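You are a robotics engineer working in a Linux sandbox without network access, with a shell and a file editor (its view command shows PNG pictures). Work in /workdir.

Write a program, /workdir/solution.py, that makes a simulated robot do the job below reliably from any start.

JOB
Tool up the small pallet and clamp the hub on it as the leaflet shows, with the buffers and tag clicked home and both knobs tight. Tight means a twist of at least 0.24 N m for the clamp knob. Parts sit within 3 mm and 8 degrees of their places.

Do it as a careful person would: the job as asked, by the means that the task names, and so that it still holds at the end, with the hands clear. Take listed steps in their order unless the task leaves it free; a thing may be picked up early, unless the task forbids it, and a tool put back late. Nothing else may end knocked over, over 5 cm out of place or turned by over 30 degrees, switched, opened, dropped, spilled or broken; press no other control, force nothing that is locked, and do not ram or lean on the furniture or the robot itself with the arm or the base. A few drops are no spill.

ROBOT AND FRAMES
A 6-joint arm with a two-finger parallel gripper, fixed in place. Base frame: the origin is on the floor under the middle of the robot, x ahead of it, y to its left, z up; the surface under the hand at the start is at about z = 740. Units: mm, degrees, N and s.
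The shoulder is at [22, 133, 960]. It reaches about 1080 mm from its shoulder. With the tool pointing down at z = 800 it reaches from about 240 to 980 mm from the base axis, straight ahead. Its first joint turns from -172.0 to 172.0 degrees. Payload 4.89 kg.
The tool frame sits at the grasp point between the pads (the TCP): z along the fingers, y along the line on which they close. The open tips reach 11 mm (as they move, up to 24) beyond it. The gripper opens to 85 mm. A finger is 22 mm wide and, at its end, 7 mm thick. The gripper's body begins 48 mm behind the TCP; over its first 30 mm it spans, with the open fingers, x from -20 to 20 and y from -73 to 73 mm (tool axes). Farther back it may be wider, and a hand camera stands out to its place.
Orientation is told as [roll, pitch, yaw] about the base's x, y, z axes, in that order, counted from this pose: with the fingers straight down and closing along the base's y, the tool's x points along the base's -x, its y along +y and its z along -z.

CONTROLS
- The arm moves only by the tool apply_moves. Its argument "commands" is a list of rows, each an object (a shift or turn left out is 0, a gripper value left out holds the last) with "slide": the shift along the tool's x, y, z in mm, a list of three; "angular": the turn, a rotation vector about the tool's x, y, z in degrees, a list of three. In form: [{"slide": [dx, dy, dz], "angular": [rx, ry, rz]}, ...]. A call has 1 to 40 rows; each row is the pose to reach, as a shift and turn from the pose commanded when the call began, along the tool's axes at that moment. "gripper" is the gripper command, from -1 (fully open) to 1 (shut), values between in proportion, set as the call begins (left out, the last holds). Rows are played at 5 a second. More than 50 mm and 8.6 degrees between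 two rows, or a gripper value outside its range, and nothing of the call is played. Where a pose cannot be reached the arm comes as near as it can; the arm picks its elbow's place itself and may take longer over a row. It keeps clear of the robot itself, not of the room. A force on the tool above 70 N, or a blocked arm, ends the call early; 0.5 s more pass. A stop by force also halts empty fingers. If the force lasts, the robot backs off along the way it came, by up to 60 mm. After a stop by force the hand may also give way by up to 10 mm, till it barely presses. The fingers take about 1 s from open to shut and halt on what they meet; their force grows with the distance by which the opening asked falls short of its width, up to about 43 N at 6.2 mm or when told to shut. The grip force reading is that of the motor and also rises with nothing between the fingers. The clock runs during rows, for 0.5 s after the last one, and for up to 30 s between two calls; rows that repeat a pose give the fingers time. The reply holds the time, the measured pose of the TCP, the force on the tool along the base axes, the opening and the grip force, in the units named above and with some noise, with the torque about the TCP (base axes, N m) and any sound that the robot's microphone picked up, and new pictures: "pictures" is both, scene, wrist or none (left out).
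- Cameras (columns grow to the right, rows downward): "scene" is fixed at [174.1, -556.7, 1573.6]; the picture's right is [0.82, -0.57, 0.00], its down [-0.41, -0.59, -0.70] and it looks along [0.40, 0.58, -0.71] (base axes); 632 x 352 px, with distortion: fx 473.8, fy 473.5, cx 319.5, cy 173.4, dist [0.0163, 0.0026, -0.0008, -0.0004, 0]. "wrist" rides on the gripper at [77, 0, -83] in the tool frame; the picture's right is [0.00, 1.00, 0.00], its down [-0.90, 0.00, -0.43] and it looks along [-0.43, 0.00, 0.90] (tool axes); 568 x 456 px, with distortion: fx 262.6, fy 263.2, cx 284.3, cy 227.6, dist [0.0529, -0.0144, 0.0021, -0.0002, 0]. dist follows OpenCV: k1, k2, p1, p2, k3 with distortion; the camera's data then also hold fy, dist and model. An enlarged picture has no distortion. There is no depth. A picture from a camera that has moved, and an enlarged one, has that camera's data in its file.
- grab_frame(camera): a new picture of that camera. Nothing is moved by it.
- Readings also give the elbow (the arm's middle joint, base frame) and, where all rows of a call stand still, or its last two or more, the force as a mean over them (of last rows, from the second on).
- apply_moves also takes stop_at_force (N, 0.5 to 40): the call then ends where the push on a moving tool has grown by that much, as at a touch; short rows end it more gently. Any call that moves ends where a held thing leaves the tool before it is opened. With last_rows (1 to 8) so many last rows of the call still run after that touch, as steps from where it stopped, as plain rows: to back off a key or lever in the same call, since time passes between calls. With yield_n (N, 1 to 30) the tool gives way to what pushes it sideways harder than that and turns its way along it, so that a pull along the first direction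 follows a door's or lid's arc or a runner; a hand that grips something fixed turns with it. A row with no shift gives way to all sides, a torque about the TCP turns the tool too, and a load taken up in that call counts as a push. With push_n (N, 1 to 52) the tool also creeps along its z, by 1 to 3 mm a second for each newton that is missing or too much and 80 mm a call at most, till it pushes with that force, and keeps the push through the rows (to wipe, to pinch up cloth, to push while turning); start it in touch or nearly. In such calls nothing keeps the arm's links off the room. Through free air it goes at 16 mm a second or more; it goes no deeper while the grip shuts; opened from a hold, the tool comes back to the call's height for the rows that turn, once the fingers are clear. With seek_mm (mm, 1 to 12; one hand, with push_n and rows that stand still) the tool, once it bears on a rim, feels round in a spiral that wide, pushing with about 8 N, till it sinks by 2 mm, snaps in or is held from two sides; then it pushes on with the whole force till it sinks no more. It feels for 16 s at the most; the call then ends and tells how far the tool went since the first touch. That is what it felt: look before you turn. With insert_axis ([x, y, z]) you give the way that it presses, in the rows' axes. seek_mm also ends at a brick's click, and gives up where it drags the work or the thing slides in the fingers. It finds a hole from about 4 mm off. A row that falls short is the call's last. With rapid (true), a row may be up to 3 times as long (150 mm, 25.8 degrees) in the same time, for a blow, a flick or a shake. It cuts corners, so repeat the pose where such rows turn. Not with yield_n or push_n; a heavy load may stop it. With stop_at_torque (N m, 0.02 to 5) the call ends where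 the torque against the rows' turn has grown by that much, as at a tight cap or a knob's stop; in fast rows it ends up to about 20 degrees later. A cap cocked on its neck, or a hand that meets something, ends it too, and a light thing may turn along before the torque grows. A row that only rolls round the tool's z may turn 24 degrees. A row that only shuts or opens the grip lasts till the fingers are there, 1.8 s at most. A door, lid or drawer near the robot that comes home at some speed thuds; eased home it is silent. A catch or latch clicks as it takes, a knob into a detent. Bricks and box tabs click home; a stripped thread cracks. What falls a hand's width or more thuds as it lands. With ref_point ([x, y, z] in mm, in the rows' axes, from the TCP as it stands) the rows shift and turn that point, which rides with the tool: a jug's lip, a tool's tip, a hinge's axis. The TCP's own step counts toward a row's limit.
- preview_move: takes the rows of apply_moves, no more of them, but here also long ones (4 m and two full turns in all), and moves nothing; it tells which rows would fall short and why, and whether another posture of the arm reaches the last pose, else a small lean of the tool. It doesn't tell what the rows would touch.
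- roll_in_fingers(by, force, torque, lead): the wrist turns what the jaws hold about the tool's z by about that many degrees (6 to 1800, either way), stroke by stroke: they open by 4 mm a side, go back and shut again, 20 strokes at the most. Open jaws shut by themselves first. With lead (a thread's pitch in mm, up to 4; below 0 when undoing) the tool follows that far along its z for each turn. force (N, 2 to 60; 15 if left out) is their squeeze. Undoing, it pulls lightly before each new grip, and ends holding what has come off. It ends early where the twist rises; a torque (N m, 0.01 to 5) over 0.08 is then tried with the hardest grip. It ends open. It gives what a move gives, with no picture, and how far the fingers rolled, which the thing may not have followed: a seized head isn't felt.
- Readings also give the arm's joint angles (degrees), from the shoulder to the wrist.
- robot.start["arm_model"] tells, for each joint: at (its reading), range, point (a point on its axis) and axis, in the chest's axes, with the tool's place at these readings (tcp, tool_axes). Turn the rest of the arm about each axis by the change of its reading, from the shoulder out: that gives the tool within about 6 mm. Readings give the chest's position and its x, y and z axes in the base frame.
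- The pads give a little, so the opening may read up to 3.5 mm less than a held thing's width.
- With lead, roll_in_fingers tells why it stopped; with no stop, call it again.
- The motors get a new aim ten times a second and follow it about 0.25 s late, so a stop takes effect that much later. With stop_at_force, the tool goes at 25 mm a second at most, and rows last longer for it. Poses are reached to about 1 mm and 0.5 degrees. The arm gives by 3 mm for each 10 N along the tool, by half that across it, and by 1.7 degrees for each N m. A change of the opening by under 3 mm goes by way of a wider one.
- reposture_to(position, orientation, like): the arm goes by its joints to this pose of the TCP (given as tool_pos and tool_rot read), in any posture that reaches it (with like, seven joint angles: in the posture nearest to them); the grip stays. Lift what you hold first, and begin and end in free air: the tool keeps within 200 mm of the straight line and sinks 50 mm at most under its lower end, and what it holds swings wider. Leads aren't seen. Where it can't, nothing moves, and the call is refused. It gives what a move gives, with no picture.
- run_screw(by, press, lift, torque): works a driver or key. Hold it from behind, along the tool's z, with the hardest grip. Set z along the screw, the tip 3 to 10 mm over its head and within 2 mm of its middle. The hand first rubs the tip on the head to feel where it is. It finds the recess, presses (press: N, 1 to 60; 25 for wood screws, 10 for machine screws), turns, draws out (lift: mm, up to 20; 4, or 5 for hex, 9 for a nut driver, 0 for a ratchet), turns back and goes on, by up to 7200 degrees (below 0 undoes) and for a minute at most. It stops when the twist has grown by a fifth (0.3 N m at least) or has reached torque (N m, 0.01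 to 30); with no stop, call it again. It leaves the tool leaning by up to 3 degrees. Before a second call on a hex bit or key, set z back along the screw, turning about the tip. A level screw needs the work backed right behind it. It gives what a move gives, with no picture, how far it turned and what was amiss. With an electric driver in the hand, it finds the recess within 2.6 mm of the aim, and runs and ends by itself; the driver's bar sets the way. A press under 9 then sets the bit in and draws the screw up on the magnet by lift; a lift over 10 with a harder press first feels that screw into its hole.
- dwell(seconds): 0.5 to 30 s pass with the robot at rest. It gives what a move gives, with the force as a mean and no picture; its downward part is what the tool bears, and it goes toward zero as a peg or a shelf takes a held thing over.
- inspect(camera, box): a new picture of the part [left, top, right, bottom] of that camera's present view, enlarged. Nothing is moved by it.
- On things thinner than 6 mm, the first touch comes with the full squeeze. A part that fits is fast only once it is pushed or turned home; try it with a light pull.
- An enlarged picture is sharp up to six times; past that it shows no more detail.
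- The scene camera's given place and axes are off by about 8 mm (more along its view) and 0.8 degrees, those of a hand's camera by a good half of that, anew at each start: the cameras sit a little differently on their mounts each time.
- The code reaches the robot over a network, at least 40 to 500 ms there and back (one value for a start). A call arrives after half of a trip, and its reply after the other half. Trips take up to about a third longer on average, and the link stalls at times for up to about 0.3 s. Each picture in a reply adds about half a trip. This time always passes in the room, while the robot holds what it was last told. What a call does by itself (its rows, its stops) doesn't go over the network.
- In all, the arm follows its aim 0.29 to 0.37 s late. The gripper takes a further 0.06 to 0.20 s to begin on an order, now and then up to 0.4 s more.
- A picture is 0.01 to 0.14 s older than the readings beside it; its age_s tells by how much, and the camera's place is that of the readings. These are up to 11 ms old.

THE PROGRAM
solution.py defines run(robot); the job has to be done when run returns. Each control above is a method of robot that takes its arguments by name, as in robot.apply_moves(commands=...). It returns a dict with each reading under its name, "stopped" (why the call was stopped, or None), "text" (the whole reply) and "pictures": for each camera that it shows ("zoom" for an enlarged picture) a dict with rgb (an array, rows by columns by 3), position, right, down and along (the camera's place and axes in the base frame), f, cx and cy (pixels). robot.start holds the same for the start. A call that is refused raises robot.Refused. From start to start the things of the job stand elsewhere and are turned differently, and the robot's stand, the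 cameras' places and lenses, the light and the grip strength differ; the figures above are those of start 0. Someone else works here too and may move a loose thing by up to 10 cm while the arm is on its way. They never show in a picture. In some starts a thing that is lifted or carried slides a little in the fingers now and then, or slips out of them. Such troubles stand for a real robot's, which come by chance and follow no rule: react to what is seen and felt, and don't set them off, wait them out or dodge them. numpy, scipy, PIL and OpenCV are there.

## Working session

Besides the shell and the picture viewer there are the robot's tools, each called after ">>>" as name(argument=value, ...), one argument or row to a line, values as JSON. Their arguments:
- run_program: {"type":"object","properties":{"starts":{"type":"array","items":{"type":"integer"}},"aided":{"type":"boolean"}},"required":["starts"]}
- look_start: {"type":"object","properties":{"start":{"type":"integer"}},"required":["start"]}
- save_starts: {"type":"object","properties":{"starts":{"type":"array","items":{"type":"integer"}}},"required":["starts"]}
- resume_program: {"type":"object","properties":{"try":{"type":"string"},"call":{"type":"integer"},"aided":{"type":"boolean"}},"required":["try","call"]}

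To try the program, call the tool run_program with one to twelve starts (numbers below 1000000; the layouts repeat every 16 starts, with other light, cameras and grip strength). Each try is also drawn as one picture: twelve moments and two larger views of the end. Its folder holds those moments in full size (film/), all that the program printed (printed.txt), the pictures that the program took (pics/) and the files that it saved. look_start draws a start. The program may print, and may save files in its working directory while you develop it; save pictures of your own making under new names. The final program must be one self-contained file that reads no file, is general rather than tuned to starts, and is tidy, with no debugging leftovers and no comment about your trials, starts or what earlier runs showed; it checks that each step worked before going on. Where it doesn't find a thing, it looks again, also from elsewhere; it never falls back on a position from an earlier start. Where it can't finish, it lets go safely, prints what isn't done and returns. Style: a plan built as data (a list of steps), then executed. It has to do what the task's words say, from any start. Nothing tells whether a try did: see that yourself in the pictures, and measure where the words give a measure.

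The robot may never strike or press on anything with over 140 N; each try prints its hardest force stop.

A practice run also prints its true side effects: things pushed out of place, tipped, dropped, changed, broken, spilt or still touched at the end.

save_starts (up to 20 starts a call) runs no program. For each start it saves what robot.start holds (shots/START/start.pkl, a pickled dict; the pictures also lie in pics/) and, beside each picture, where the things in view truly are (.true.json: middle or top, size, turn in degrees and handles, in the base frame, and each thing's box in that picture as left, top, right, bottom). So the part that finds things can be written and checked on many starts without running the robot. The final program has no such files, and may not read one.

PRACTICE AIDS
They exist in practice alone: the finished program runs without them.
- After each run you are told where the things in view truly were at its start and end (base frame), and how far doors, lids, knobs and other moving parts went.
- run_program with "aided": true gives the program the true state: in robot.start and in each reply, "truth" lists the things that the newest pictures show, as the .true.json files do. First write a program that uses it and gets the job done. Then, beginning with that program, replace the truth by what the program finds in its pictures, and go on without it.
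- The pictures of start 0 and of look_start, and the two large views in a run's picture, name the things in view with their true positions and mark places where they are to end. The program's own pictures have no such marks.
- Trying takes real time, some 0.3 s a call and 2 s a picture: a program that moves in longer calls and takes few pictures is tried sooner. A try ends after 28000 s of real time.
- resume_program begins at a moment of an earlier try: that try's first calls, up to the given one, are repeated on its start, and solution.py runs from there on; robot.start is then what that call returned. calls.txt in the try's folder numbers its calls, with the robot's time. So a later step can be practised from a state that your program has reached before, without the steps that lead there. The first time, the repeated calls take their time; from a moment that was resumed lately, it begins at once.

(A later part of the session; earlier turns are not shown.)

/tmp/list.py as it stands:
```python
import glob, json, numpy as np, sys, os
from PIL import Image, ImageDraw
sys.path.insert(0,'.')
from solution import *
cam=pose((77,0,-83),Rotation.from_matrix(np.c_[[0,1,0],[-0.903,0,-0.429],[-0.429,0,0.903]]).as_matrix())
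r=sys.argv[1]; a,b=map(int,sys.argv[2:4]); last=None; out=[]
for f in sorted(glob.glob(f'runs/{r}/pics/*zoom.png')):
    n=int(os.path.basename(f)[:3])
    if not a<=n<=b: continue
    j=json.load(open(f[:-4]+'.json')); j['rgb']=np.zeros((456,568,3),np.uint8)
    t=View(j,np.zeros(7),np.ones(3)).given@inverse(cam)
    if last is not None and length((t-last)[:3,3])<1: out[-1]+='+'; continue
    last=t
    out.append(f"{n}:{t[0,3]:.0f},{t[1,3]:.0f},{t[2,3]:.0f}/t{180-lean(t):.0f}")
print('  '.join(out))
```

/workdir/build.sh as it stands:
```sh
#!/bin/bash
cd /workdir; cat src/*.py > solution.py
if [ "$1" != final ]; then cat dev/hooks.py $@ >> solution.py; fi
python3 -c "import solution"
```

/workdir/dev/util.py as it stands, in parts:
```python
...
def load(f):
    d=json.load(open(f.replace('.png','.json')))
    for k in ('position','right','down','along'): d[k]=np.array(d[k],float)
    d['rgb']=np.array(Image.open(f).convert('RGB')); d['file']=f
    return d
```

>>> run_program(
  starts=[560204,816000,816017,816034,816051,816068],
)

```text
start 560204: the program ran to its end; ended at 1394 s after 528 calls; force stops 0; side effects: none; picture: runs/041_start560204/film.png
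truly, at the start (base frame, mm): small pallet middle [710.0, 200.0, 773.0], turned -90.0 degrees; rest pad middle [490.0, 461.0, 752.0], turned 176.0 degrees; rest pad middle [836.0, 285.0, 752.0], turned 33.0 degrees; rest pad middle [802.0, 630.0, 752.0], turned -120.0 degrees; centre pin middle [556.0, 545.0, 763.0], turned -171.0 degrees; index pin middle [585.0, 298.0, 758.0], turned 58.0 degrees; heel post middle [553.0, 50.0, 762.0], turned -178.0 degrees; strap clamp middle [589.0, 421.0, 746.0], turned -104.0 degrees; heel post middle [574.0, -8.0, 762.0], turned -40.0 degrees; strap clamp middle [517.0, 185.0, 746.0], turned 92.0 degrees; flanged hub middle [827.0, 516.0, 756.0], turned -92.0 degrees; corner buffer middle [582.0, 164.0, 753.0], turned 59.0 degrees; corner buffer middle [843.0, -216.0, 753.0], turned -29.0 degrees; corner buffer middle [578.0, -203.0, 753.0], turned 171.0 degrees; corner buffer middle [752.0, -212.0, 753.0], turned -35.0 degrees; data tag middle [885.0, -48.0, 750.0], turned -5.0 degrees
truly, at the end (base frame, mm): small pallet middle [708.0, 201.0, 773.0], turned -90.0 degrees; rest pad middle [689.0, 170.0, 758.0], turned 66.0 degrees; centre pin middle [707.0, 201.0, 769.0], turned 158.0 degrees; index pin middle [672.0, 201.0, 764.0], turned 48.0 degrees; heel post middle [708.0, 297.0, 768.0], turned -88.0 degrees; strap clamp middle [708.0, 271.0, 789.0], turned 90.0 degrees; heel post middle [707.0, 105.0, 768.0], turned -101.0 degrees; strap clamp middle [707.0, 130.0, 789.0], turned -90.0 degrees; flanged hub middle [708.0, 201.0, 787.0], turned -90.0 degrees; corner buffer middle [640.0, 307.0, 760.0], turned 148.0 degrees; corner buffer middle [775.0, 94.0, 760.0], turned -70.0 degrees; corner buffer middle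 [776.0, 306.0, 760.0], turned -38.0 degrees; corner buffer middle [639.0, 95.0, 760.0], turned -106.0 degrees; data tag middle [642.0, 257.0, 759.0], turned 26.0 degrees; clamp knob middle [707.0, 137.0, 808.0], turned 124.0 degrees; clamp knob middle [708.0, 264.0, 808.0], turned -129.0 degrees
Setback: the fingers did not close on the corner buffer.
Setback: the corner buffer was not where it had been seen.
The clamp knob at (-64, 0) took a twist of 0.41 N m.
The clamp knob at (64, 0) took a twist of 0.42 N m.
The pallet is tooled up, and the hub is clamped.

start 816000: the program ran to its end; ended at 1292 s after 517 calls; force stops 0; side effects: none; picture: runs/041_start816000/film.png
truly, at the start (base frame, mm): small pallet middle [660.0, 50.0, 773.0], turned -90.0 degrees; rest pad middle [542.0, 339.0, 752.0], turned -15.0 degrees; rest pad middle [726.0, 433.0, 752.0], turned -16.0 degrees; rest pad middle [651.0, 212.0, 752.0], turned 65.0 degrees; centre pin middle [462.0, 347.0, 763.0], turned 121.0 degrees; index pin middle [619.0, 480.0, 758.0], turned 41.0 degrees; heel post middle [740.0, -328.0, 762.0], turned 27.0 degrees; strap clamp middle [477.0, 156.0, 746.0], turned -38.0 degrees; heel post middle [705.0, -133.0, 762.0], turned 60.0 degrees; strap clamp middle [635.0, -116.0, 746.0], turned 7.0 degrees; flanged hub middle [781.0, 346.0, 756.0], turned -86.0 degrees; corner buffer middle [542.0, -95.0, 753.0], turned 65.0 degrees; corner buffer middle [815.0, -316.0, 753.0], turned -98.0 degrees; corner buffer middle [507.0, -179.0, 753.0], turned -40.0 degrees; corner buffer middle [814.0, -247.0, 753.0], turned -20.0 degrees; data tag middle [464.0, -74.0, 750.0], turned -127.0 degrees
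truly, at the end (base frame, mm): small pallet middle [657.0, 51.0, 773.0], turned -90.0 degrees; rest pad middle [639.0, 20.0, 758.0], turned -18.0 degrees; centre pin middle [657.0, 51.0, 769.0], turned 81.0 degrees; index pin middle [622.0, 51.0, 764.0], turned 1.0 degrees; heel post middle [657.0, -45.0, 768.0], turned 17.0 degrees; strap clamp middle [657.0, 123.0, 789.0], turned 90.0 degrees; heel post middle [657.0, 147.0, 768.0], turned 160.0 degrees; strap clamp middle [658.0, -20.0, 789.0], turned -90.0 degrees; flanged hub middle [657.0, 51.0, 787.0], turned -90.0 degrees; corner buffer middle [589.0, -55.0, 760.0], turned 6.0 degrees; corner buffer middle [725.0, 157.0, 760.0], turned -48.0 degrees; corner buffer middle [589.0, 157.0, 760.0], turned 90.0 degrees; corner buffer middle [725.0, -55.0, 760.0], turned -49.0 degrees; data tag middle [591.0, 107.0, 759.0], turned -97.0 degrees; clamp knob middle [657.0, -13.0, 808.0], turned 65.0 degrees; clamp knob middle [657.0, 115.0, 808.0], turned -76.0 degrees
Setback: the rest pad was not where it had been seen.
The clamp knob at (-64, 0) took a twist of 0.41 N m.
The clamp knob at (64, 0) took a twist of 0.41 N m.
The pallet is tooled up, and the hub is clamped.

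start 816017: the program ran to its end; ended at 1137 s after 475 calls; force stops 0; side effects: none; picture: runs/041_start816017/film.png
truly, at the start (base frame, mm): small pallet middle [665.0, 150.0, 773.0], turned -87.0 degrees; rest pad middle [526.0, 219.0, 752.0], turned 92.0 degrees; rest pad middle [550.0, 527.0, 752.0], turned 24.0 degrees; rest pad middle [637.0, 307.0, 752.0], turned -121.0 degrees; centre pin middle [826.0, 537.0, 763.0], turned -83.0 degrees; index pin middle [663.0, 570.0, 758.0], turned 149.0 degrees; heel post middle [532.0, 89.0, 762.0], turned -58.0 degrees; strap clamp middle [422.0, 428.0, 746.0], turned -16.0 degrees; heel post middle [792.0, -242.0, 762.0], turned 93.0 degrees; strap clamp middle [465.0, -137.0, 746.0], turned -151.0 degrees; flanged hub middle [766.0, 399.0, 756.0], turned -87.0 degrees; corner buffer middle [633.0, -323.0, 753.0], turned -101.0 degrees; corner buffer middle [505.0, 31.0, 753.0], turned 19.0 degrees; corner buffer middle [565.0, -221.0, 753.0], turned 87.0 degrees; corner buffer middle [812.0, -126.0, 753.0], turned -118.0 degrees; data tag middle [746.0, -31.0, 750.0], turned -22.0 degrees
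truly, at the end (base frame, mm): small pallet middle [665.0, 150.0, 773.0], turned -87.0 degrees; rest pad middle [648.0, 118.0, 758.0], turned -5.0 degrees; centre pin middle [665.0, 150.0, 769.0], turned -110.0 degrees; index pin middle [630.0, 148.0, 764.0], turned 122.0 degrees; heel post middle [660.0, 246.0, 768.0], turned 35.0 degrees; strap clamp middle [667.0, 80.0, 789.0], turned -87.0 degrees; heel post middle [669.0, 54.0, 768.0], turned 46.0 degrees; strap clamp middle [661.0, 221.0, 789.0], turned 94.0 degrees; flanged hub middle [665.0, 150.0, 787.0], turned -88.0 degrees; corner buffer middle [727.0, 259.0, 760.0], turned -28.0 degrees; corner buffer middle [738.0, 47.0, 760.0], turned 22.0 degrees; corner buffer middle [602.0, 41.0, 760.0], turned 19.0 degrees; corner buffer middle [592.0, 253.0, 760.0], turned -5.0 degrees; data tag middle [596.0, 203.0, 759.0], turned 1.0 degrees; clamp knob middle [668.0, 86.0, 808.0], turned -120.0 degrees; clamp knob middle [662.0, 214.0, 808.0], turned 168.0 degrees
The clamp knob at (-64, 0) took a twist of 0.43 N m.
The clamp knob at (64, 0) took a twist of 0.41 N m.
The pallet is tooled up, and the hub is clamped.

start 816034: the program ran to its end; ended at 1314 s after 500 calls; force stops 0; side effects: none; picture: runs/041_start816034/film.png
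truly, at the start (base frame, mm): small pallet middle [478.0, 186.0, 773.0], turned 171.0 degrees; rest pad middle [559.0, 358.0, 752.0], turned 101.0 degrees; rest pad middle [481.0, 326.0, 752.0], turned 134.0 degrees; rest pad middle [785.0, 299.0, 752.0], turned 11.0 degrees; centre pin middle [544.0, 614.0, 763.0], turned -44.0 degrees; index pin middle [648.0, 654.0, 758.0], turned -110.0 degrees; heel post middle [766.0, 206.0, 762.0], turned -16.0 degrees; strap clamp middle [503.0, 531.0, 746.0], turned -51.0 degrees; heel post middle [481.0, 15.0, 762.0], turned 174.0 degrees; strap clamp middle [683.0, 245.0, 746.0], turned 14.0 degrees; flanged hub middle [781.0, 536.0, 756.0], turned -91.0 degrees; corner buffer middle [763.0, 158.0, 753.0], turned 83.0 degrees; corner buffer middle [571.0, -52.0, 753.0], turned -81.0 degrees; corner buffer middle [600.0, -196.0, 753.0], turned 50.0 degrees; corner buffer middle [768.0, 60.0, 753.0], turned -3.0 degrees; data tag middle [704.0, 73.0, 750.0], turned -92.0 degrees
truly, at the end (base frame, mm): small pallet middle [476.0, 185.0, 773.0], turned 171.0 degrees; centre pin middle [476.0, 186.0, 769.0], turned -31.0 degrees; index pin middle [481.0, 220.0, 764.0], turned -139.0 degrees; heel post middle [382.0, 201.0, 768.0], turned 135.0 degrees; strap clamp middle [546.0, 175.0, 789.0], turned -8.0 degrees; strap clamp middle [406.0, 197.0, 789.0], turned 171.0 degrees; flanged hub middle [476.0, 186.0, 787.0], turned -99.0 degrees; corner buffer middle [361.0, 135.0, 760.0], turned -55.0 degrees; corner buffer middle [382.0, 269.0, 760.0], turned 85.0 degrees; corner buffer middle [591.0, 236.0, 760.0], turned 91.0 degrees; corner buffer middle [570.0, 102.0, 760.0], turned -12.0 degrees; data tag middle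 [542.0, 242.0, 759.0], turned -51.0 degrees; clamp knob middle [413.0, 196.0, 808.0], turned 112.0 degrees; clamp knob middle [539.0, 175.0, 808.0], turned 64.0 degrees; buffer board middle [650.0, -40.0, 749.0], turned -90.0 degrees
Setback: a move ended early (stopped in row 23: the held thing left the tool; the commanded pose is now the measured one).
The clamp knob at (-64, 0) took a twist of 0.54 N m.
The clamp knob at (64, 0) took a twist of 0.44 N m.
The pallet is tooled up, and the hub is clamped.

start 816051: the program ran to its end; ended at 1381 s after 509 calls; force stops 0; side effects: none; picture: runs/041_start816051/film.png
truly, at the start (base frame, mm): small pallet middle [578.0, 498.0, 773.0], turned -45.0 degrees; rest pad middle [543.0, 717.0, 752.0], turned -59.0 degrees; rest pad middle [370.0, 572.0, 752.0], turned 113.0 degrees; rest pad middle [232.0, 648.0, 752.0], turned -62.0 degrees; centre pin middle [289.0, 857.0, 763.0], turned 150.0 degrees; index pin middle [306.0, 409.0, 758.0], turned -2.0 degrees; heel post middle [756.0, 414.0, 762.0], turned 107.0 degrees; strap clamp middle [427.0, 425.0, 746.0], turned 172.0 degrees; heel post middle [730.0, 174.0, 762.0], turned 138.0 degrees; strap clamp middle [985.0, 310.0, 746.0], turned -39.0 degrees; flanged hub middle [405.0, 851.0, 756.0], turned -44.0 degrees; corner buffer middle [686.0, 558.0, 753.0], turned -92.0 degrees; corner buffer middle [866.0, 152.0, 753.0], turned -50.0 degrees; corner buffer middle [537.0, 186.0, 753.0], turned 48.0 degrees; corner buffer middle [909.0, 413.0, 753.0], turned 51.0 degrees; data tag middle [583.0, 316.0, 750.0], turned 4.0 degrees
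truly, at the end (base frame, mm): small pallet middle [578.0, 497.0, 773.0], turned -45.0 degrees; centre pin middle [578.0, 496.0, 769.0], turned 115.0 degrees; index pin middle [553.0, 472.0, 764.0], turned -7.0 degrees; heel post middle [645.0, 429.0, 768.0], turned 51.0 degrees; strap clamp middle [627.0, 446.0, 789.0], turned -44.0 degrees; heel post middle [510.0, 564.0, 768.0], turned -97.0 degrees; strap clamp middle [528.0, 546.0, 789.0], turned 136.0 degrees; flanged hub middle [578.0, 496.0, 787.0], turned -46.0 degrees; corner buffer middle [455.0, 524.0, 760.0], turned 22.0 degrees; corner buffer middle [701.0, 470.0, 760.0], turned -36.0 degrees; corner buffer middle [604.0, 374.0, 760.0], turned -28.0 degrees; corner buffer middle [551.0, 620.0, 761.0], turned 116.0 degrees; data tag middle [491.0, 490.0, 759.0], turned 29.0 degrees; clamp knob middle [533.0, 542.0, 808.0], turned 64.0 degrees; clamp knob middle [623.0, 452.0, 808.0], turned -49.0 degrees; buffer board middle [771.0, 290.0, 749.0], turned -45.0 degrees
The clamp knob at (-64, 0) took a twist of 0.43 N m.
The clamp knob at (64, 0) took a twist of 0.41 N m.
The pallet is tooled up, and the hub is clamped.

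start 816068: the program ran to its end; ended at 1414 s after 553 calls; force stops 0; side effects: none; picture: runs/041_start816068/film.png
truly, at the start (base frame, mm): small pallet middle [559.0, 252.0, 773.0], turned -80.0 degrees; rest pad middle [547.0, 636.0, 752.0], turned 120.0 degrees; rest pad middle [638.0, 438.0, 752.0], turned -11.0 degrees; rest pad middle [535.0, 580.0, 752.0], turned -170.0 degrees; centre pin middle [686.0, 669.0, 763.0], turned -42.0 degrees; index pin middle [707.0, 279.0, 758.0], turned -110.0 degrees; heel post middle [708.0, 224.0, 762.0], turned 36.0 degrees; strap clamp middle [534.0, 470.0, 746.0], turned -15.0 degrees; heel post middle [811.0, -77.0, 762.0], turned 12.0 degrees; strap clamp middle [524.0, -105.0, 746.0], turned 12.0 degrees; flanged hub middle [764.0, 585.0, 756.0], turned -89.0 degrees; corner buffer middle [809.0, -27.0, 753.0], turned -6.0 degrees; corner buffer middle [774.0, 74.0, 753.0], turned -35.0 degrees; corner buffer middle [710.0, 143.0, 753.0], turned 101.0 degrees; corner buffer middle [462.0, 68.0, 753.0], turned -98.0 degrees; data tag middle [608.0, -192.0, 750.0], turned -151.0 degrees
truly, at the end (base frame, mm): small pallet middle [558.0, 253.0, 773.0], turned -80.0 degrees; rest pad middle [546.0, 220.0, 758.0], turned 20.0 degrees; centre pin middle [558.0, 254.0, 769.0], turned -72.0 degrees; index pin middle [524.0, 248.0, 764.0], turned -111.0 degrees; heel post middle [542.0, 348.0, 768.0], turned 117.0 degrees; strap clamp middle [571.0, 184.0, 789.0], turned -79.0 degrees; heel post middle [575.0, 159.0, 768.0], turned -37.0 degrees; strap clamp middle [547.0, 323.0, 789.0], turned 100.0 degrees; flanged hub middle [558.0, 254.0, 787.0], turned -80.0 degrees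; corner buffer middle [473.0, 346.0, 760.0], turned 133.0 degrees; corner buffer middle [644.0, 160.0, 760.0], turned -35.0 degrees; corner buffer middle [607.0, 369.0, 760.0], turned 130.0 degrees; corner buffer middle [510.0, 137.0, 760.0], turned 165.0 degrees; data tag middle [484.0, 297.0, 759.0], turned -91.0 degrees; clamp knob middle [548.0, 316.0, 808.0], turned -180.0 degrees; clamp knob middle [569.0, 190.0, 808.0], turned 1.0 degrees
Setback: a move ended early (stopped in row 7: the held thing left the tool; the commanded pose is now the measured one).
The clamp knob at (-64, 0) took a twist of 0.43 N m.
The clamp knob at (64, 0) took a twist of 0.40 N m.
The pallet is tooled up, and the hub is clamped.
```

```bash
cd /workdir && grep -n "DECK =\|^BUFFER\|CORNER_HOLES" -A1 src/10_shapes.py; python3 /tmp/list.py 041_start816051 68 190; awk '{printf "%s:%s%s ", $1,$2,substr($4,1,1)} NR==190{exit}' runs/041_start816051/calls.txt | cut -d' ' -f66-; python3 - <<'E'
import json
for t in json.load(open('shots/3/pics/000_scene.true.json'))['things']:
    if 'buffer' in t['name']: print(t)
E
cat resume.sh; cat dev/hooks.py | head -80
```

```text
142:BUFFER = Part("corner buffer", Shape(
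143-    [(3.2, 0), (4, 1.2), (4, 9), (10.4, 9), (11, 9.8), (11, 23), (9, 27)],
--
173:DECK = 16.0  # the height of the pallet's top
174:CORNER_HOLES = [(-106, -68), (106, -68), (106, 68), (-106, 68)]
175-TAG_HOLE, CENTRE_HOLE, INDEX_HOLE = (-56, -66), (0, 0), (0, -35)
--
179:RINGS = ([(hole, 5.55) for hole in CORNER_HOLES + PAD_HOLES]
180-         + [(hole, 6.55) for hole in POST_HOLES + [CENTRE_HOLE]]
72:739,585,865/t0  75:686,557,828/t0  79:687,557,778/t0  83:398,564,882/t0  85:455,524,824/t0+  94:471,511,865/t0  98:601,196,867/t0  102:537,186,828/t0  105:538,186,778/t0  109:635,309,882/t0  111:606,374,824/t0+  120:597,392,867/t0  124:926,149,868/t0  127:867,150,826/t0  130:867,152,777/t0  134:770,488,882/t0  136:701,469,823/t0+  145:681,464,866/t0  149:893,399,894/t8  152:903,406,824/t8  155:908,411,775/t8  159:547,672,891/t8  161:551,617,821/t7+  177:553,587,863/t8  180:641,333,860/t0  184:585,316,826/t0  187:584,315,776/t0  190:542,539,882/t0
66:157.1a 67:157.4i 68:157.9i 69:160.6a 70:164.4a 71:165.9a 72:168.5a 73:170.5a 74:172.4a 75:172.8i 76:174.3a 77:179.9a 78:180.2i 79:182.4a 80:184.8a 81:185.1i 82:189.4a 83:191.2a 84:191.5i 85:193.5a 86:197.5a 87:197.8i 88:200.4a 89:200.7i 90:201.2i 91:203.7a 92:207.6a 93:208.9a 94:211.5a 95:213.5a 96:215.4a 97:215.8i 98:217.3a 99:221.5a 100:221.8i 101:223.8a 102:226.2a 103:226.5i 104:230.7a 105:232.5a 106:232.8i 107:234.7a 108:238.8a 109:239.1i 110:241.9a 111:242.2i 112:242.7i 113:245.4a 114:249.4a 115:251.0a 116:253.6a 117:255.5a 118:257.5a 119:257.8i 120:259.9a 121:263.1a 122:263.4i 123:266.2a 124:268.6a 125:268.9i 126:273.5a 127:275.1a 128:275.4i 129:277.4a 130:282.9a 131:283.2i 132:285.8a 133:286.1i 134:286.6i 135:289.3a 136:293.0a 137:295.4a 138:297.8a 139:303.5a 140:305.1a 141:307.5a 142:309.9a 143:311.5a 144:314.1a 145:316.1a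 146:318.0a 147:318.3i 148:319.9a 149:323.9a 150:324.2i 151:326.3a 152:328.7a 153:329.0i 154:333.6a 155:335.3a 156:335.6i 157:337.8a 158:341.4a 159:341.8i 160:344.6a 161:344.9i 162:345.5i 163:348.0a 164:350.7a 165:356.5a 166:358.5a 167:360.5a 168:363.1a 169:365.1a 170:367.0a 171:367.3i 172:368.9a 173:371.7a 174:372.0i 175:374.3a 176:376.7a 177:377.0i 178:380.9a 179:382.5a 180:382.8i 181:384.8a 182:388.6a 183:388.9i 184:391.6a 185:391.9i 186:392.5i 187:395.0a 188:399.0a 189:401.0a 190:403.5a 
{'name': 'corner buffer', 'centre': [686.0, 558.0, 753.0], 'size': [22.0, 22.0, 27.0], 'yaw': -92.0, 'tilt': 0, 'foot_top_z': [740.0, 767.0], 'box': [294, 119, 302, 129]}
{'name': 'corner buffer', 'centre': [866.0, 152.0, 753.0], 'size': [22.0, 22.0, 27.0], 'yaw': -50.0, 'tilt': 0, 'foot_top_z': [740.0, 767.0], 'box': [453, 101, 462, 110]}
{'name': 'corner buffer', 'centre': [537.0, 186.0, 753.0], 'size': [22.0, 22.0, 27.0], 'yaw': 48.0, 'tilt': 0, 'foot_top_z': [740.0, 767.0], 'box': [417, 205, 427, 215]}
{'name': 'corner buffer', 'centre': [909.0, 413.0, 753.0], 'size': [22.0, 22.0, 27.0], 'yaw': 51.0, 'tilt': 0, 'foot_top_z': [740.0, 767.0], 'box': [365, 67, 373, 76]}
#!/bin/bash
# resume.sh TRY CALL [extra files]: builds a solution.py that goes on from a saved state
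cd /workdir; t=$1; c=$2; shift; shift
python3 - <<PY > /tmp/state.py
import base64
print("_STATE='%s'"%base64.b64encode(open('runs/$t/state_$c.bin','rb').read()).decode())
print('''
def _go(f,i):
    for step in PLAN[i:]:
        if step is not PLAN[i]: f.begin(step)
        if not persist(lambda: f.attempt(step), 12): print("NOT DONE",step.part.name); return
    print("ALL DONE")
def _run(robot): _go(*_load(_STATE,robot))
''')
PY
./build.sh /tmp/state.py $@


# DEV HOOKS
import time as _time, traceback as _tb, pickle as _pk
np.set_printoptions(suppress=True,linewidth=200,precision=2)
_S={'n':0,'pic':0}
def _fp(T): return f"{T[:3,3].round(1)} lean{lean(T):.1f} yaw{heading(T[:3,0]):.1f}"
def _ft(T): return f"{T[:3,3].round(2)} ax{np.degrees(T[:2,2]).round(1)} yaw{heading(T[:3,0]):.1f}"
def _wrap(cls,name,after=None,before=None):
    f=getattr(cls,name) if cls else globals()[name]
    def g(*a,**k):
        pre=before(*a,**k) if before else None
        r=f(*a,**k)
        if after: after(r,pre,*a,**k)
        return r
    setattr(cls,name,g) if cls else globals().__setitem__(name,g)
class _R:
    def __init__(s,r): s.r=r; s.start=r.start; s.Refused=r.Refused
    def __getattr__(s,n):
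        def g(**k):
            r=getattr(s.r,n)(**k); _S['n']+=1
            if n=='inspect': _S['pic']+=1; print(f"      #{_S['n']} pic{_S['pic']}")
            elif 'tool_pos' in r:
                ex={a:b for a,b in r.items() if a in('heard','fingers rolled','strokes','the tool went since the first touch')}
                print(f"      #{_S['n']} t{r['clock']} {n[:5]} {len(k.get('commands',[]))}",{a:(round(b,2) if isinstance(b,float) else b) for a,b in k.items() if a!='commands'},r['tool_pos'],r['tool_rot'],'F',r['wrist_force'],'Mz',r['moment'][2],'o',r['opening'],(r['stopped'] or '')[:110],ex or '')
            return r
        return g
_wrap(None,'calibrate',lambda r,p,*a:print('  calib',r[0],_fp(r[1]),round(r[2],3)))
_wrap(None,'find_pallet',lambda r,p,*a:print('  find_pallet',round(r[0],2),_fp(r[1])))
_wrap(None,'find_leaflet',lambda r,p,*a:print('  leaflet',round(r[0],2),_fp(r[1])))
def _m(r,p,*a,**k):
    import sys
    f=sys._getframe(2); 
    while f.f_code.co_name.startswith('<'): f=f.f_back
    if f.f_code.co_name in('track_pallet',): print('     match',f.f_code.co_name,round(r[0],2),(r[1]-a[2])[:3,3])
_wrap(None,'match',_m); _wrap(None,'match_turned',_m)
_wrap(Bench,'take_stock',lambda r,p,s,*a,**k:print('  stock','; '.join(f"{x.part.name} {x.score:.2f} {x.middle.round(0)}"+(f" LEAN{lean(x.frame):.0f}" if lean(x.frame)>1 else '') for x in s.loose if x not in p)),lambda s,*a,**k:list(s.loose))
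_wrap(Bench,'track_pallet',lambda r,p,s,*a:print('    pallet',_fp(s.pallet)))
_wrap(Fitter,'choose_grip',lambda r,p,s,st,sg:print('    grasp',Rotation.from_matrix(r.tool[:3,:3]@POINTING_DOWN).as_euler('xyz',degrees=True)[:0:-1].round()*[1,-1],'r',round(s.arm.radius(sg.middle)),('MAKESHIFT w%.0f %s'%(r.width,(r.tips-sg.middle).round())) if r.makeshift else ''))
_wrap(Fitter,'look_in_hand',lambda r,p,s,*a:print('    inhand 0',_ft(r),'exp',_ft(s.bench.held.frame)))
def _lk(r,p,*a,**k):
    import sys
    n=sys._getframe(2).f_code.co_name
    if n in('pick','locate','examine'): print('     match',n,'likeness',round(r[0],2),_fp(r[1]))
_wrap(None,'likeness',_lk); _wrap(None,'recognise',_lk)
def _mt(r,p,*a,**k): _S.setdefault('mt',[]).append(round(float(r[0]),2))
_wrap(None,'match_turned',_mt)
_wrap(Fitter,'examine',lambda r,p,s,st:print('    examine',None if r is None else (r-st.place)[:3,3].round(1),max(_S['mt'])),lambda *a:_S.update(mt=[]))
_wrap(Fitter,'reseat',None,lambda *a:print('  reseat'))
_wrap(Fitter,'lower',lambda r,p,s,h,*a,**k:print('    lower left',round(r,2),'xy',(s.arm.tool-h)[:2,3],s.arm.sounds))
_wrap(Fitter,'attempt',None,lambda s,st:print(f"== {st.part.name} {st.at} call {_S['n']} t{s.arm.reply['clock']} cpu{_time.process_time():.0f}"))
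import io as _io, zlib as _z, base64 as _b64
def _names():
    N={}
    for k,v in list(globals().items()):
        if isinstance(v,Part): N[k]=v; N[k+'.shape']=v.shape
        elif isinstance(v,Shape): N[k]=v
    for i,st in enumerate(PLAN): N[f'PLAN{i}']=st
    return N
def _dump(f,st):
    ids={id(v):k for k,v in _names().items()}; ids[id(f.arm.robot)]='robot'
    class P(_pk.Pickler):
        def persistent_id(s,o):
            if isinstance(o,type) and globals().get(o.__name__) is o and o.__name__ in('Fitter','Bench','Arm','Sighting','View','Grip'): return 'cls:'+o.__name__
            if isinstance(o,np.ndarray) and o.ndim==3 and o.dtype==np.uint8: return 'img:%d,%d'%o.shape[:2]
            return ids.get(id(o))
    b=_io.BytesIO(); P(b).dump((f,PLAN.index(st),_S['n'])); open(f"state_{_S['n']}.bin",'wb').write(_z.compress(b.getvalue()))
def _load(text,robot):
    N=_names(); N['robot']=robot
    class U(_pk.Unpickler):
        def persistent_load(s,k):
            return globals()[k[4:]] if k[:4]=='cls:' else np.zeros((*map(int,k[4:].split(',')),3),np.uint8) if k[:4]=='img:' else N[k]
    f,i,_S['n']=U(_io.BytesIO(_z.decompress(_b64.b64decode(text)))).load(); return f,i
_wrap(Fitter,'attempt',None,_dump)
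_wrap(Fitter,'insert',None,_dump)
_wrap(Fitter,'set_down',None,lambda s,*a:print('  set_down',_ft(s.bench.held.frame)))
_run=run
def run(robot):
    t=_time.time()
    try: _run(_R(robot))
```

```bash
cd /workdir && cat > solution.py <<'E'
def run(robot):
    print(robot.start["tool_pos"], robot.start["opening"], robot.start.get("heard"), robot.start["wrist_force"])
    r = robot.apply_moves(commands=[{"slide": [0, 0, -0.8 * k]} for k in range(1, 11)], stop_at_force=4, pictures="wrist")
    print(r["tool_pos"], r["stopped"], r["wrist_force"], r.get("heard"))
    print([(t["centre"], t["foot_top_z"], t["tilt"]) for t in r["truth"] if t["name"] == "corner buffer"])
    r = robot.apply_moves(commands=[{"slide": [0, 0, -0.4 * k]} for k in range(1, 21)], stop_at_force=3, pictures="wrist")
    print(r["tool_pos"], r["stopped"], r["wrist_force"], r.get("heard"))
    print([(t["centre"], t["foot_top_z"], t["tilt"]) for t in r["truth"] if t["name"] == "corner buffer"])
E
```

```text
(no output)
```

>>> resume_program(
  try="041_start816051",
  call=166,
  aided=true,
)

```text
start 816051: the program ran to its end; ended at 362 s after 2 calls; force stops 0; side effects: pt tag is still touched; picture: runs/042_start816051/film.png
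truly, at the start (base frame, mm): small pallet middle [578.0, 498.0, 773.0], turned -45.0 degrees; rest pad middle [543.0, 717.0, 752.0], turned -59.0 degrees; rest pad middle [370.0, 572.0, 752.0], turned 113.0 degrees; rest pad middle [232.0, 648.0, 752.0], turned -62.0 degrees; centre pin middle [289.0, 857.0, 763.0], turned 150.0 degrees; index pin middle [306.0, 409.0, 758.0], turned -2.0 degrees; heel post middle [756.0, 414.0, 762.0], turned 107.0 degrees; strap clamp middle [427.0, 425.0, 746.0], turned 172.0 degrees; heel post middle [730.0, 174.0, 762.0], turned 138.0 degrees; strap clamp middle [985.0, 310.0, 746.0], turned -39.0 degrees; flanged hub middle [405.0, 851.0, 756.0], turned -44.0 degrees; corner buffer middle [686.0, 558.0, 753.0], turned -92.0 degrees; corner buffer middle [866.0, 152.0, 753.0], turned -50.0 degrees; corner buffer middle [537.0, 186.0, 753.0], turned 48.0 degrees; corner buffer middle [909.0, 413.0, 753.0], turned 51.0 degrees; data tag middle [583.0, 316.0, 750.0], turned 4.0 degrees
truly, at the end (base frame, mm): small pallet middle [577.0, 497.0, 773.0], turned -45.0 degrees; rest pad middle [543.0, 717.0, 752.0], turned -59.0 degrees; rest pad middle [370.0, 572.0, 752.0], turned 113.0 degrees; rest pad middle [232.0, 648.0, 752.0], turned -62.0 degrees; centre pin middle [289.0, 857.0, 763.0], turned 150.0 degrees; index pin middle [306.0, 409.0, 758.0], turned -2.0 degrees; heel post middle [756.0, 414.0, 762.0], turned 107.0 degrees; strap clamp middle [427.0, 425.0, 746.0], turned 172.0 degrees; heel post middle [730.0, 174.0, 762.0], turned 138.0 degrees; strap clamp middle [985.0, 310.0, 746.0], turned -39.0 degrees; flanged hub middle [405.0, 851.0, 756.0], turned -44.0 degrees; corner buffer middle [454.0, 524.0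, 760.0], turned 22.0 degrees; corner buffer middle [701.0, 471.0, 760.0], turned -35.0 degrees; corner buffer middle [550.0, 620.0, 761.0], turned 116.0 degrees; data tag middle [491.0, 490.0, 759.0], turned 29.0 degrees; clamp knob middle [225.0, 570.0, 753.0], turned 52.0 degrees
[491.2, 490.6, 783.4] 25.7 snap [0.0, 0.8, -0.4]
[491.3, 490.4, 783.4] stopped in row 3: the force on the tool changed by as much as was asked; the commanded pose now lies on the row's line, as far along as the tool got [0.1, 2.8, -0.8] None
[([454.0, 524.0, 760.0], [746.0, 773.0], 0), ([701.0, 471.0, 760.0], [746.0, 773.0], 0), ([605.0, 375.0, 760.0], [746.0, 773.0], 0), ([551.0, 620.0, 761.0], [747.0, 774.0], 0)]
[491.2, 490.1, 783.4] stopped in row 7: the force on the tool changed by as much as was asked; the commanded pose now lies on the row's line, as far along as the tool got [-0.4, 0.0, 0.2] None
[([454.0, 524.0, 760.0], [746.0, 773.0], 0), ([701.0, 471.0, 760.0], [746.0, 773.0], 0), ([605.0, 374.0, 760.0], [746.0, 773.0], 0), ([550.0, 620.0, 761.0], [747.0, 774.0], 0)]
```

```bash
cd /workdir && ./build.sh final && cmp solution.py /tmp/final_d.py && echo restored
```

```text
restored
```

```bash
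cd /workdir && cat > solution.py <<'E'
def run(robot):
    s = robot.start
    print(s["tool_pos"], s["tool_rot"], s["opening"], s.get("heard"), s["wrist_force"], s["moment"], s["stopped"])
    print([(t["centre"], t["foot_top_z"], t["tilt"]) for t in s.get("truth", []) if t["name"] == "corner buffer"])
    for i in range(7):
        r = robot.apply_moves(commands=[{"slide": [0, 0, -1.0]}] * 4, pictures="wrist" if i in (0, 6) else "none")
        print(r["tool_pos"], r["stopped"], r["wrist_force"], r.get("heard"))
        if i in (0, 6): print([(t["centre"], t["foot_top_z"], t["tilt"]) for t in r["truth"] if t["name"] in ("corner buffer", "small pallet")])
E
```

```text
(no output)
```

>>> resume_program(
  try="041_start816051",
  call=142,
  aided=true,
)

```text
start 816051: the program ran to its end; ended at 323 s after 7 calls; force stops 0; side effects: pt buffer4 is still touched; picture: runs/043_start816051/film.png
truly, at the start (base frame, mm): small pallet middle [578.0, 498.0, 773.0], turned -45.0 degrees; rest pad middle [543.0, 717.0, 752.0], turned -59.0 degrees; rest pad middle [370.0, 572.0, 752.0], turned 113.0 degrees; rest pad middle [232.0, 648.0, 752.0], turned -62.0 degrees; centre pin middle [289.0, 857.0, 763.0], turned 150.0 degrees; index pin middle [306.0, 409.0, 758.0], turned -2.0 degrees; heel post middle [756.0, 414.0, 762.0], turned 107.0 degrees; strap clamp middle [427.0, 425.0, 746.0], turned 172.0 degrees; heel post middle [730.0, 174.0, 762.0], turned 138.0 degrees; strap clamp middle [985.0, 310.0, 746.0], turned -39.0 degrees; flanged hub middle [405.0, 851.0, 756.0], turned -44.0 degrees; corner buffer middle [686.0, 558.0, 753.0], turned -92.0 degrees; corner buffer middle [866.0, 152.0, 753.0], turned -50.0 degrees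; corner buffer middle [537.0, 186.0, 753.0], turned 48.0 degrees; corner buffer middle [909.0, 413.0, 753.0], turned 51.0 degrees; data tag middle [583.0, 316.0, 750.0], turned 4.0 degrees
truly, at the end (base frame, mm): small pallet middle [578.0, 498.0, 773.0], turned -45.0 degrees; rest pad middle [543.0, 717.0, 752.0], turned -59.0 degrees; rest pad middle [370.0, 572.0, 752.0], turned 113.0 degrees; rest pad middle [232.0, 648.0, 752.0], turned -62.0 degrees; centre pin middle [289.0, 857.0, 763.0], turned 150.0 degrees; index pin middle [306.0, 409.0, 758.0], turned -2.0 degrees; strap clamp middle [427.0, 425.0, 746.0], turned 172.0 degrees; heel post middle [730.0, 174.0, 762.0], turned 138.0 degrees; strap clamp middle [985.0, 310.0, 746.0], turned -39.0 degrees; flanged hub middle [405.0, 851.0, 756.0], turned -44.0 degrees; corner buffer middle [455.0, 525.0, 760.0], turned 22.0 degrees; corner buffer middle [551.0, 620.0, 767.0], turned 115.0 degrees; clamp knob middle [225.0, 570.0, 753.0], turned 52.0 degrees; clamp knob middle [782.0, 455.0, 753.0], turned 55.0 degrees; pin board middle [361.0, 700.0, 749.0], turned -45.0 degrees; pallet leaflet middle [793.0, 678.0, 873.0], turned -53.0 degrees
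[551.2, 617.7, 781.3] [0.0, -7.8, 94.7] 22.1 None [0.0, -0.2, 0.6] [-0.03, -0.02, -0.02] stopped in row 7: the force on the tool changed by as much as was asked; the commanded pose now lies on the row's line, as far along as the tool got
[([454.0, 525.0, 760.0], [746.0, 773.0], 0), ([701.0, 471.0, 760.0], [746.0, 773.0], 0), ([604.0, 375.0, 760.0], [746.0, 773.0], 0), ([551.0, 621.0, 760.0], [746.0, 774.0], 0)]
[551.0, 617.4, 782.2] None [-2.2, 1.9, 0.3] None
[([578.0, 498.0, 773.0], [740.0, 805.0], 0), ([454.0, 525.0, 760.0], [746.0, 773.0], 0), ([701.0, 471.0, 760.0], [746.0, 773.0], 0), ([604.0, 375.0, 760.0], [746.0, 773.0], 0), ([551.0, 620.0, 761.0], [747.0, 774.0], 0)]
[550.8, 616.9, 782.7] None [-0.8, 2.9, -0.1] None
[551.6, 617.7, 784.9] None [-2.1, 1.6, -0.4] None
[551.4, 617.2, 785.8] None [-1.8, 2.0, -1.6] None
[551.4, 617.2, 786.0] None [-2.3, 2.3, -0.4] None
[551.3, 617.2, 786.8] None [-1.7, 1.6, 0.2] None
[551.1, 617.1, 788.0] None [-0.7, 3.7, -0.2] None
[([578.0, 498.0, 773.0], [740.0, 805.0], 0), ([455.0, 525.0, 760.0], [746.0, 773.0], 0), ([701.0, 471.0, 760.0], [746.0, 773.0], 0), ([604.0, 375.0, 760.0], [746.0, 773.0], 0), ([551.0, 620.0, 767.0], [753.0, 780.0], 0)]
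```

```bash
cd /workdir && cp solution.py /tmp/pull.py; ./build.sh final && cmp solution.py /tmp/final_d.py && echo restored
```

```text
restored
```

```bash
cd /workdir && cat > solution.py <<'E'
def run(robot):
    s = robot.start
    print(s["tool_pos"], s["tool_rot"], s["opening"], s.get("heard"), s["wrist_force"], s["moment"], (s["stopped"] or "")[:70])
    print([(t["centre"], t["foot_top_z"], t["tilt"]) for t in s.get("truth", []) if t["name"] == "corner buffer"][-1:])
    for i in range(12):
        r = robot.apply_moves(commands=[{"slide": [0.7*0.136*0, 0, 0.7]}] * 3, pictures="none")
        print(r["tool_pos"], r["stopped"], r["wrist_force"], r.get("heard"))
        if r.get("heard") or r["wrist_force"][2] > 35: break
E
```

```text
(no output)
```

>>> resume_program(
  try="041_start816051",
  call=137,
  aided=true,
)

```text
start 816051: the program ran to its end; ended at 314 s after 12 calls; force stops 0; side effects: pt pallet is still touched; pt buffer4 is still touched; picture: runs/044_start816051/film.png
truly, at the start (base frame, mm): small pallet middle [578.0, 498.0, 773.0], turned -45.0 degrees; rest pad middle [543.0, 717.0, 752.0], turned -59.0 degrees; rest pad middle [370.0, 572.0, 752.0], turned 113.0 degrees; rest pad middle [232.0, 648.0, 752.0], turned -62.0 degrees; centre pin middle [289.0, 857.0, 763.0], turned 150.0 degrees; index pin middle [306.0, 409.0, 758.0], turned -2.0 degrees; heel post middle [756.0, 414.0, 762.0], turned 107.0 degrees; strap clamp middle [427.0, 425.0, 746.0], turned 172.0 degrees; heel post middle [730.0, 174.0, 762.0], turned 138.0 degrees; strap clamp middle [985.0, 310.0, 746.0], turned -39.0 degrees; flanged hub middle [405.0, 851.0, 756.0], turned -44.0 degrees; corner buffer middle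 [686.0, 558.0, 753.0], turned -92.0 degrees; corner buffer middle [866.0, 152.0, 753.0], turned -50.0 degrees; corner buffer middle [537.0, 186.0, 753.0], turned 48.0 degrees; corner buffer middle [909.0, 413.0, 753.0], turned 51.0 degrees; data tag middle [583.0, 316.0, 750.0], turned 4.0 degrees
truly, at the end (base frame, mm): small pallet middle [578.0, 498.0, 773.0], turned -45.0 degrees; rest pad middle [543.0, 717.0, 752.0], turned -59.0 degrees; rest pad middle [370.0, 572.0, 752.0], turned 113.0 degrees; rest pad middle [232.0, 648.0, 752.0], turned -62.0 degrees; centre pin middle [289.0, 857.0, 763.0], turned 150.0 degrees; index pin middle [306.0, 409.0, 758.0], turned -2.0 degrees; strap clamp middle [427.0, 425.0, 746.0], turned 172.0 degrees; heel post middle [730.0, 174.0, 762.0], turned 138.0 degrees; strap clamp middle [985.0, 310.0, 746.0], turned -39.0 degrees; flanged hub middle [405.0, 851.0, 756.0], turned -44.0 degrees; corner buffer middle [455.0, 525.0, 760.0], turned 22.0 degrees; corner buffer middle [551.0, 621.0, 760.0], turned 115.0 degrees; clamp knob middle [225.0, 570.0, 753.0], turned 52.0 degrees; clamp knob middle [782.0, 455.0, 753.0], turned 55.0 degrees; pin board middle [361.0, 700.0, 749.0], turned -45.0 degrees; pallet leaflet middle [793.0, 678.0, 873.0], turned -53.0 degrees
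[551.2, 618.1, 781.2] [0.0, -7.6, 94.8] 22.1 None [-2.8, -0.3, 14.1] [-0.13, 0.03, 0.06] 
[([551.0, 621.0, 760.0], [746.0, 773.0], 0)]
[551.2, 618.1, 781.2] None [-3.3, 0.7, 15.7] None
[551.2, 618.0, 781.2] None [-4.0, -0.3, 18.2] None
[551.2, 618.0, 781.2] None [-3.9, -1.7, 18.8] None
[551.3, 618.0, 781.2] None [-4.4, 0.7, 19.6] None
[551.3, 618.0, 781.2] None [-4.8, -2.5, 22.0] None
[551.3, 618.1, 781.2] None [-3.0, -3.4, 21.7] None
[551.3, 618.1, 781.2] None [-4.7, -2.3, 24.8] None
[551.3, 618.1, 781.2] None [-5.4, -4.1, 25.5] None
[551.4, 618.2, 781.2] None [-4.2, -3.6, 25.7] None
[551.4, 618.2, 781.2] None [-4.6, -5.2, 27.1] None
[551.4, 618.2, 781.2] None [-6.0, -4.4, 29.5] None
[551.5, 618.2, 781.1] None [-6.8, -5.2, 30.4] None
```

>>> resume_program(
  try="041_start816051",
  call=141,
  aided=true,
)

```text
start 816051: the program ran to its end; ended at 326 s after 12 calls; force stops 0; side effects: pt pallet is still touched; pt buffer4 is still touched; picture: runs/045_start816051/film.png
truly, at the start (base frame, mm): small pallet middle [578.0, 498.0, 773.0], turned -45.0 degrees; rest pad middle [543.0, 717.0, 752.0], turned -59.0 degrees; rest pad middle [370.0, 572.0, 752.0], turned 113.0 degrees; rest pad middle [232.0, 648.0, 752.0], turned -62.0 degrees; centre pin middle [289.0, 857.0, 763.0], turned 150.0 degrees; index pin middle [306.0, 409.0, 758.0], turned -2.0 degrees; heel post middle [756.0, 414.0, 762.0], turned 107.0 degrees; strap clamp middle [427.0, 425.0, 746.0], turned 172.0 degrees; heel post middle [730.0, 174.0, 762.0], turned 138.0 degrees; strap clamp middle [985.0, 310.0, 746.0], turned -39.0 degrees; flanged hub middle [405.0, 851.0, 756.0], turned -44.0 degrees; corner buffer middle [686.0, 558.0, 753.0], turned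 -92.0 degrees; corner buffer middle [866.0, 152.0, 753.0], turned -50.0 degrees; corner buffer middle [537.0, 186.0, 753.0], turned 48.0 degrees; corner buffer middle [909.0, 413.0, 753.0], turned 51.0 degrees; data tag middle [583.0, 316.0, 750.0], turned 4.0 degrees
truly, at the end (base frame, mm): small pallet middle [578.0, 498.0, 773.0], turned -45.0 degrees; rest pad middle [543.0, 717.0, 752.0], turned -59.0 degrees; rest pad middle [370.0, 572.0, 752.0], turned 113.0 degrees; rest pad middle [232.0, 648.0, 752.0], turned -62.0 degrees; centre pin middle [289.0, 857.0, 763.0], turned 150.0 degrees; index pin middle [306.0, 409.0, 758.0], turned -2.0 degrees; strap clamp middle [427.0, 425.0, 746.0], turned 172.0 degrees; heel post middle [730.0, 174.0, 762.0], turned 138.0 degrees; strap clamp middle [985.0, 310.0, 746.0], turned -39.0 degrees; flanged hub middle [405.0, 851.0, 756.0], turned -44.0 degrees; corner buffer middle [455.0, 525.0, 760.0], turned 22.0 degrees; corner buffer middle [551.0, 621.0, 760.0], turned 115.0 degrees; clamp knob middle [225.0, 570.0, 753.0], turned 52.0 degrees; clamp knob middle [782.0, 455.0, 753.0], turned 55.0 degrees; pin board middle [361.0, 700.0, 749.0], turned -45.0 degrees; pallet leaflet middle [793.0, 678.0, 873.0], turned -53.0 degrees
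[551.1, 617.8, 781.2] [0.0, -7.7, 94.7] 22.1 None [-2.9, -2.7, 13.7] [-0.19, 0.07, -0.01] 
[([551.0, 621.0, 760.0], [746.0, 773.0], 0)]
[551.2, 617.8, 781.2] None [-3.5, -1.8, 15.7] None
[551.2, 617.8, 781.2] None [-3.5, -1.6, 14.6] None
[551.2, 617.8, 781.2] None [-4.4, -2.4, 16.6] None
[551.2, 617.8, 781.2] None [-3.8, -2.8, 19.7] None
[551.3, 617.8, 781.2] None [-4.4, -3.1, 21.5] None
[551.3, 617.9, 781.2] None [-4.6, -3.2, 22.9] None
[551.3, 617.9, 781.2] None [-6.0, -4.0, 25.2] None
[551.3, 617.9, 781.2] None [-4.4, -2.6, 25.9] None
[551.4, 617.9, 781.2] None [-6.3, -4.7, 26.6] None
[551.4, 617.9, 781.2] None [-5.7, -4.0, 26.8] None
[551.4, 618.0, 781.2] None [-7.5, -4.8, 29.1] None
[551.5, 618.1, 781.1] None [-6.5, -7.3, 30.3] None
```

```bash
cd /workdir && cp solution.py /tmp/push.py; ./build.sh final && cmp solution.py /tmp/final_d.py && echo restored; for r in runs/0*; do if grep -q "lower left" $r/printed.txt; then awk -v r=$r '/^== /{c=($2=="corner"||$2=="data")} c&&/stop_at_force.: (18|3)}/{print r, $0; getline; if ($0 ~ /lower left/) print "        ", $0}' $r/printed.txt; fi; done | cut -c1-210 | sed 's/the force on the tool.*got//' | tail -70
```

```text
restored
runs/016_start5       #223 t493.2 apply 4 {'stop_at_force': 18} [778.8, 405.2, 782.3] [0.1, 0.1, 29.6] F [-8.6, -3.3, 14.3] Mz -0.01 o 22.0  
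             lower left -1.0 xy [-0.67  0.3 ] []
runs/016_start5       #224 t495.8 apply 7 {'stop_at_force': 3} [778.8, 405.2, 782.3] [0.1, 0.0, 29.7] F [-3.7, 0.3, 3.2] Mz 0.01 o 22.0  
runs/017_start8       #119 t221.2 apply 7 {'stop_at_force': 18} [591.6, 250.5, 784.3] [0.5, -0.2, 121.5] F [-3.1, -1.1, 1.2] Mz -0.02 o 21.5 stopped in row 7: the force on the tool changed by as much as was ask
             lower left -0.66 xy [-1.02 -0.34] ['snap']
runs/023_start29       #119 t227.4 apply 8 {'stop_at_force': 18} [740.2, 115.3, 784.4] [-0.1, 0.3, -16.6] F [-3.5, 0.9, 1.3] Mz 0.05 o 21.6 stopped in row 8: the force on the tool changed by as much as was aske
             lower left 0.07 xy [-0.37  0.27] ['snap']
runs/024_start1654       #143 t268.1 apply 7 {'stop_at_force': 18} [554.0, 284.3, 783.6] [0.2, -0.1, 106.3] F [-4.8, -2.3, 3.0] Mz -0.06 o 22.0 stopped in row 7: the force on the tool changed by as much as was 
             lower left -0.45 xy [-0.2 -0.2] ['snap']
runs/025_start1671       #119 t252.1 apply 7 {'stop_at_force': 18} [759.3, 348.2, 783.4] [0.0, -0.5, 17.8] F [-3.6, -3.1, 3.2] Mz 0.01 o 22.1 stopped in row 7: the force on the tool changed by as much as was as
             lower left -0.21 xy [-0.5   0.04] ['snap']
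runs/025_start1671       #186 t389.9 apply 8 {'stop_at_force': 18} [571.8, 251.1, 783.8] [0.0, 0.0, -122.5] F [-2.5, -3.5, 2.9] Mz 0.03 o 25.3 stopped in row 8: the force on the tool changed by as much as was a
             lower left 0.48 xy [-0.2 -0.6] ['snap']
runs/025_start1706       #73 t157.3 apply 7 {'stop_at_force': 18} [592.5, 305.7, 783.8] [0.3, -0.5, 110.1] F [-4.5, -3.0, 0.9] Mz 0.0 o 21.7 stopped in row 7: the force on the tool changed by as much as was ask
             lower left -0.68 xy [-0.3 -0.6] ['snap']
runs/026_start32017       #137 t292.9 apply 7 {'stop_at_force': 18} [725.3, 256.9, 784.1] [0.1, -0.3, 42.3] F [-5.8, -6.2, 16.1] Mz -0.02 o 21.7  {'heard': 'snap'}
             lower left -0.49 xy [0.38 0.02] ['snap']grep: runs/002_start1/printed.txt: No such file or directory
```

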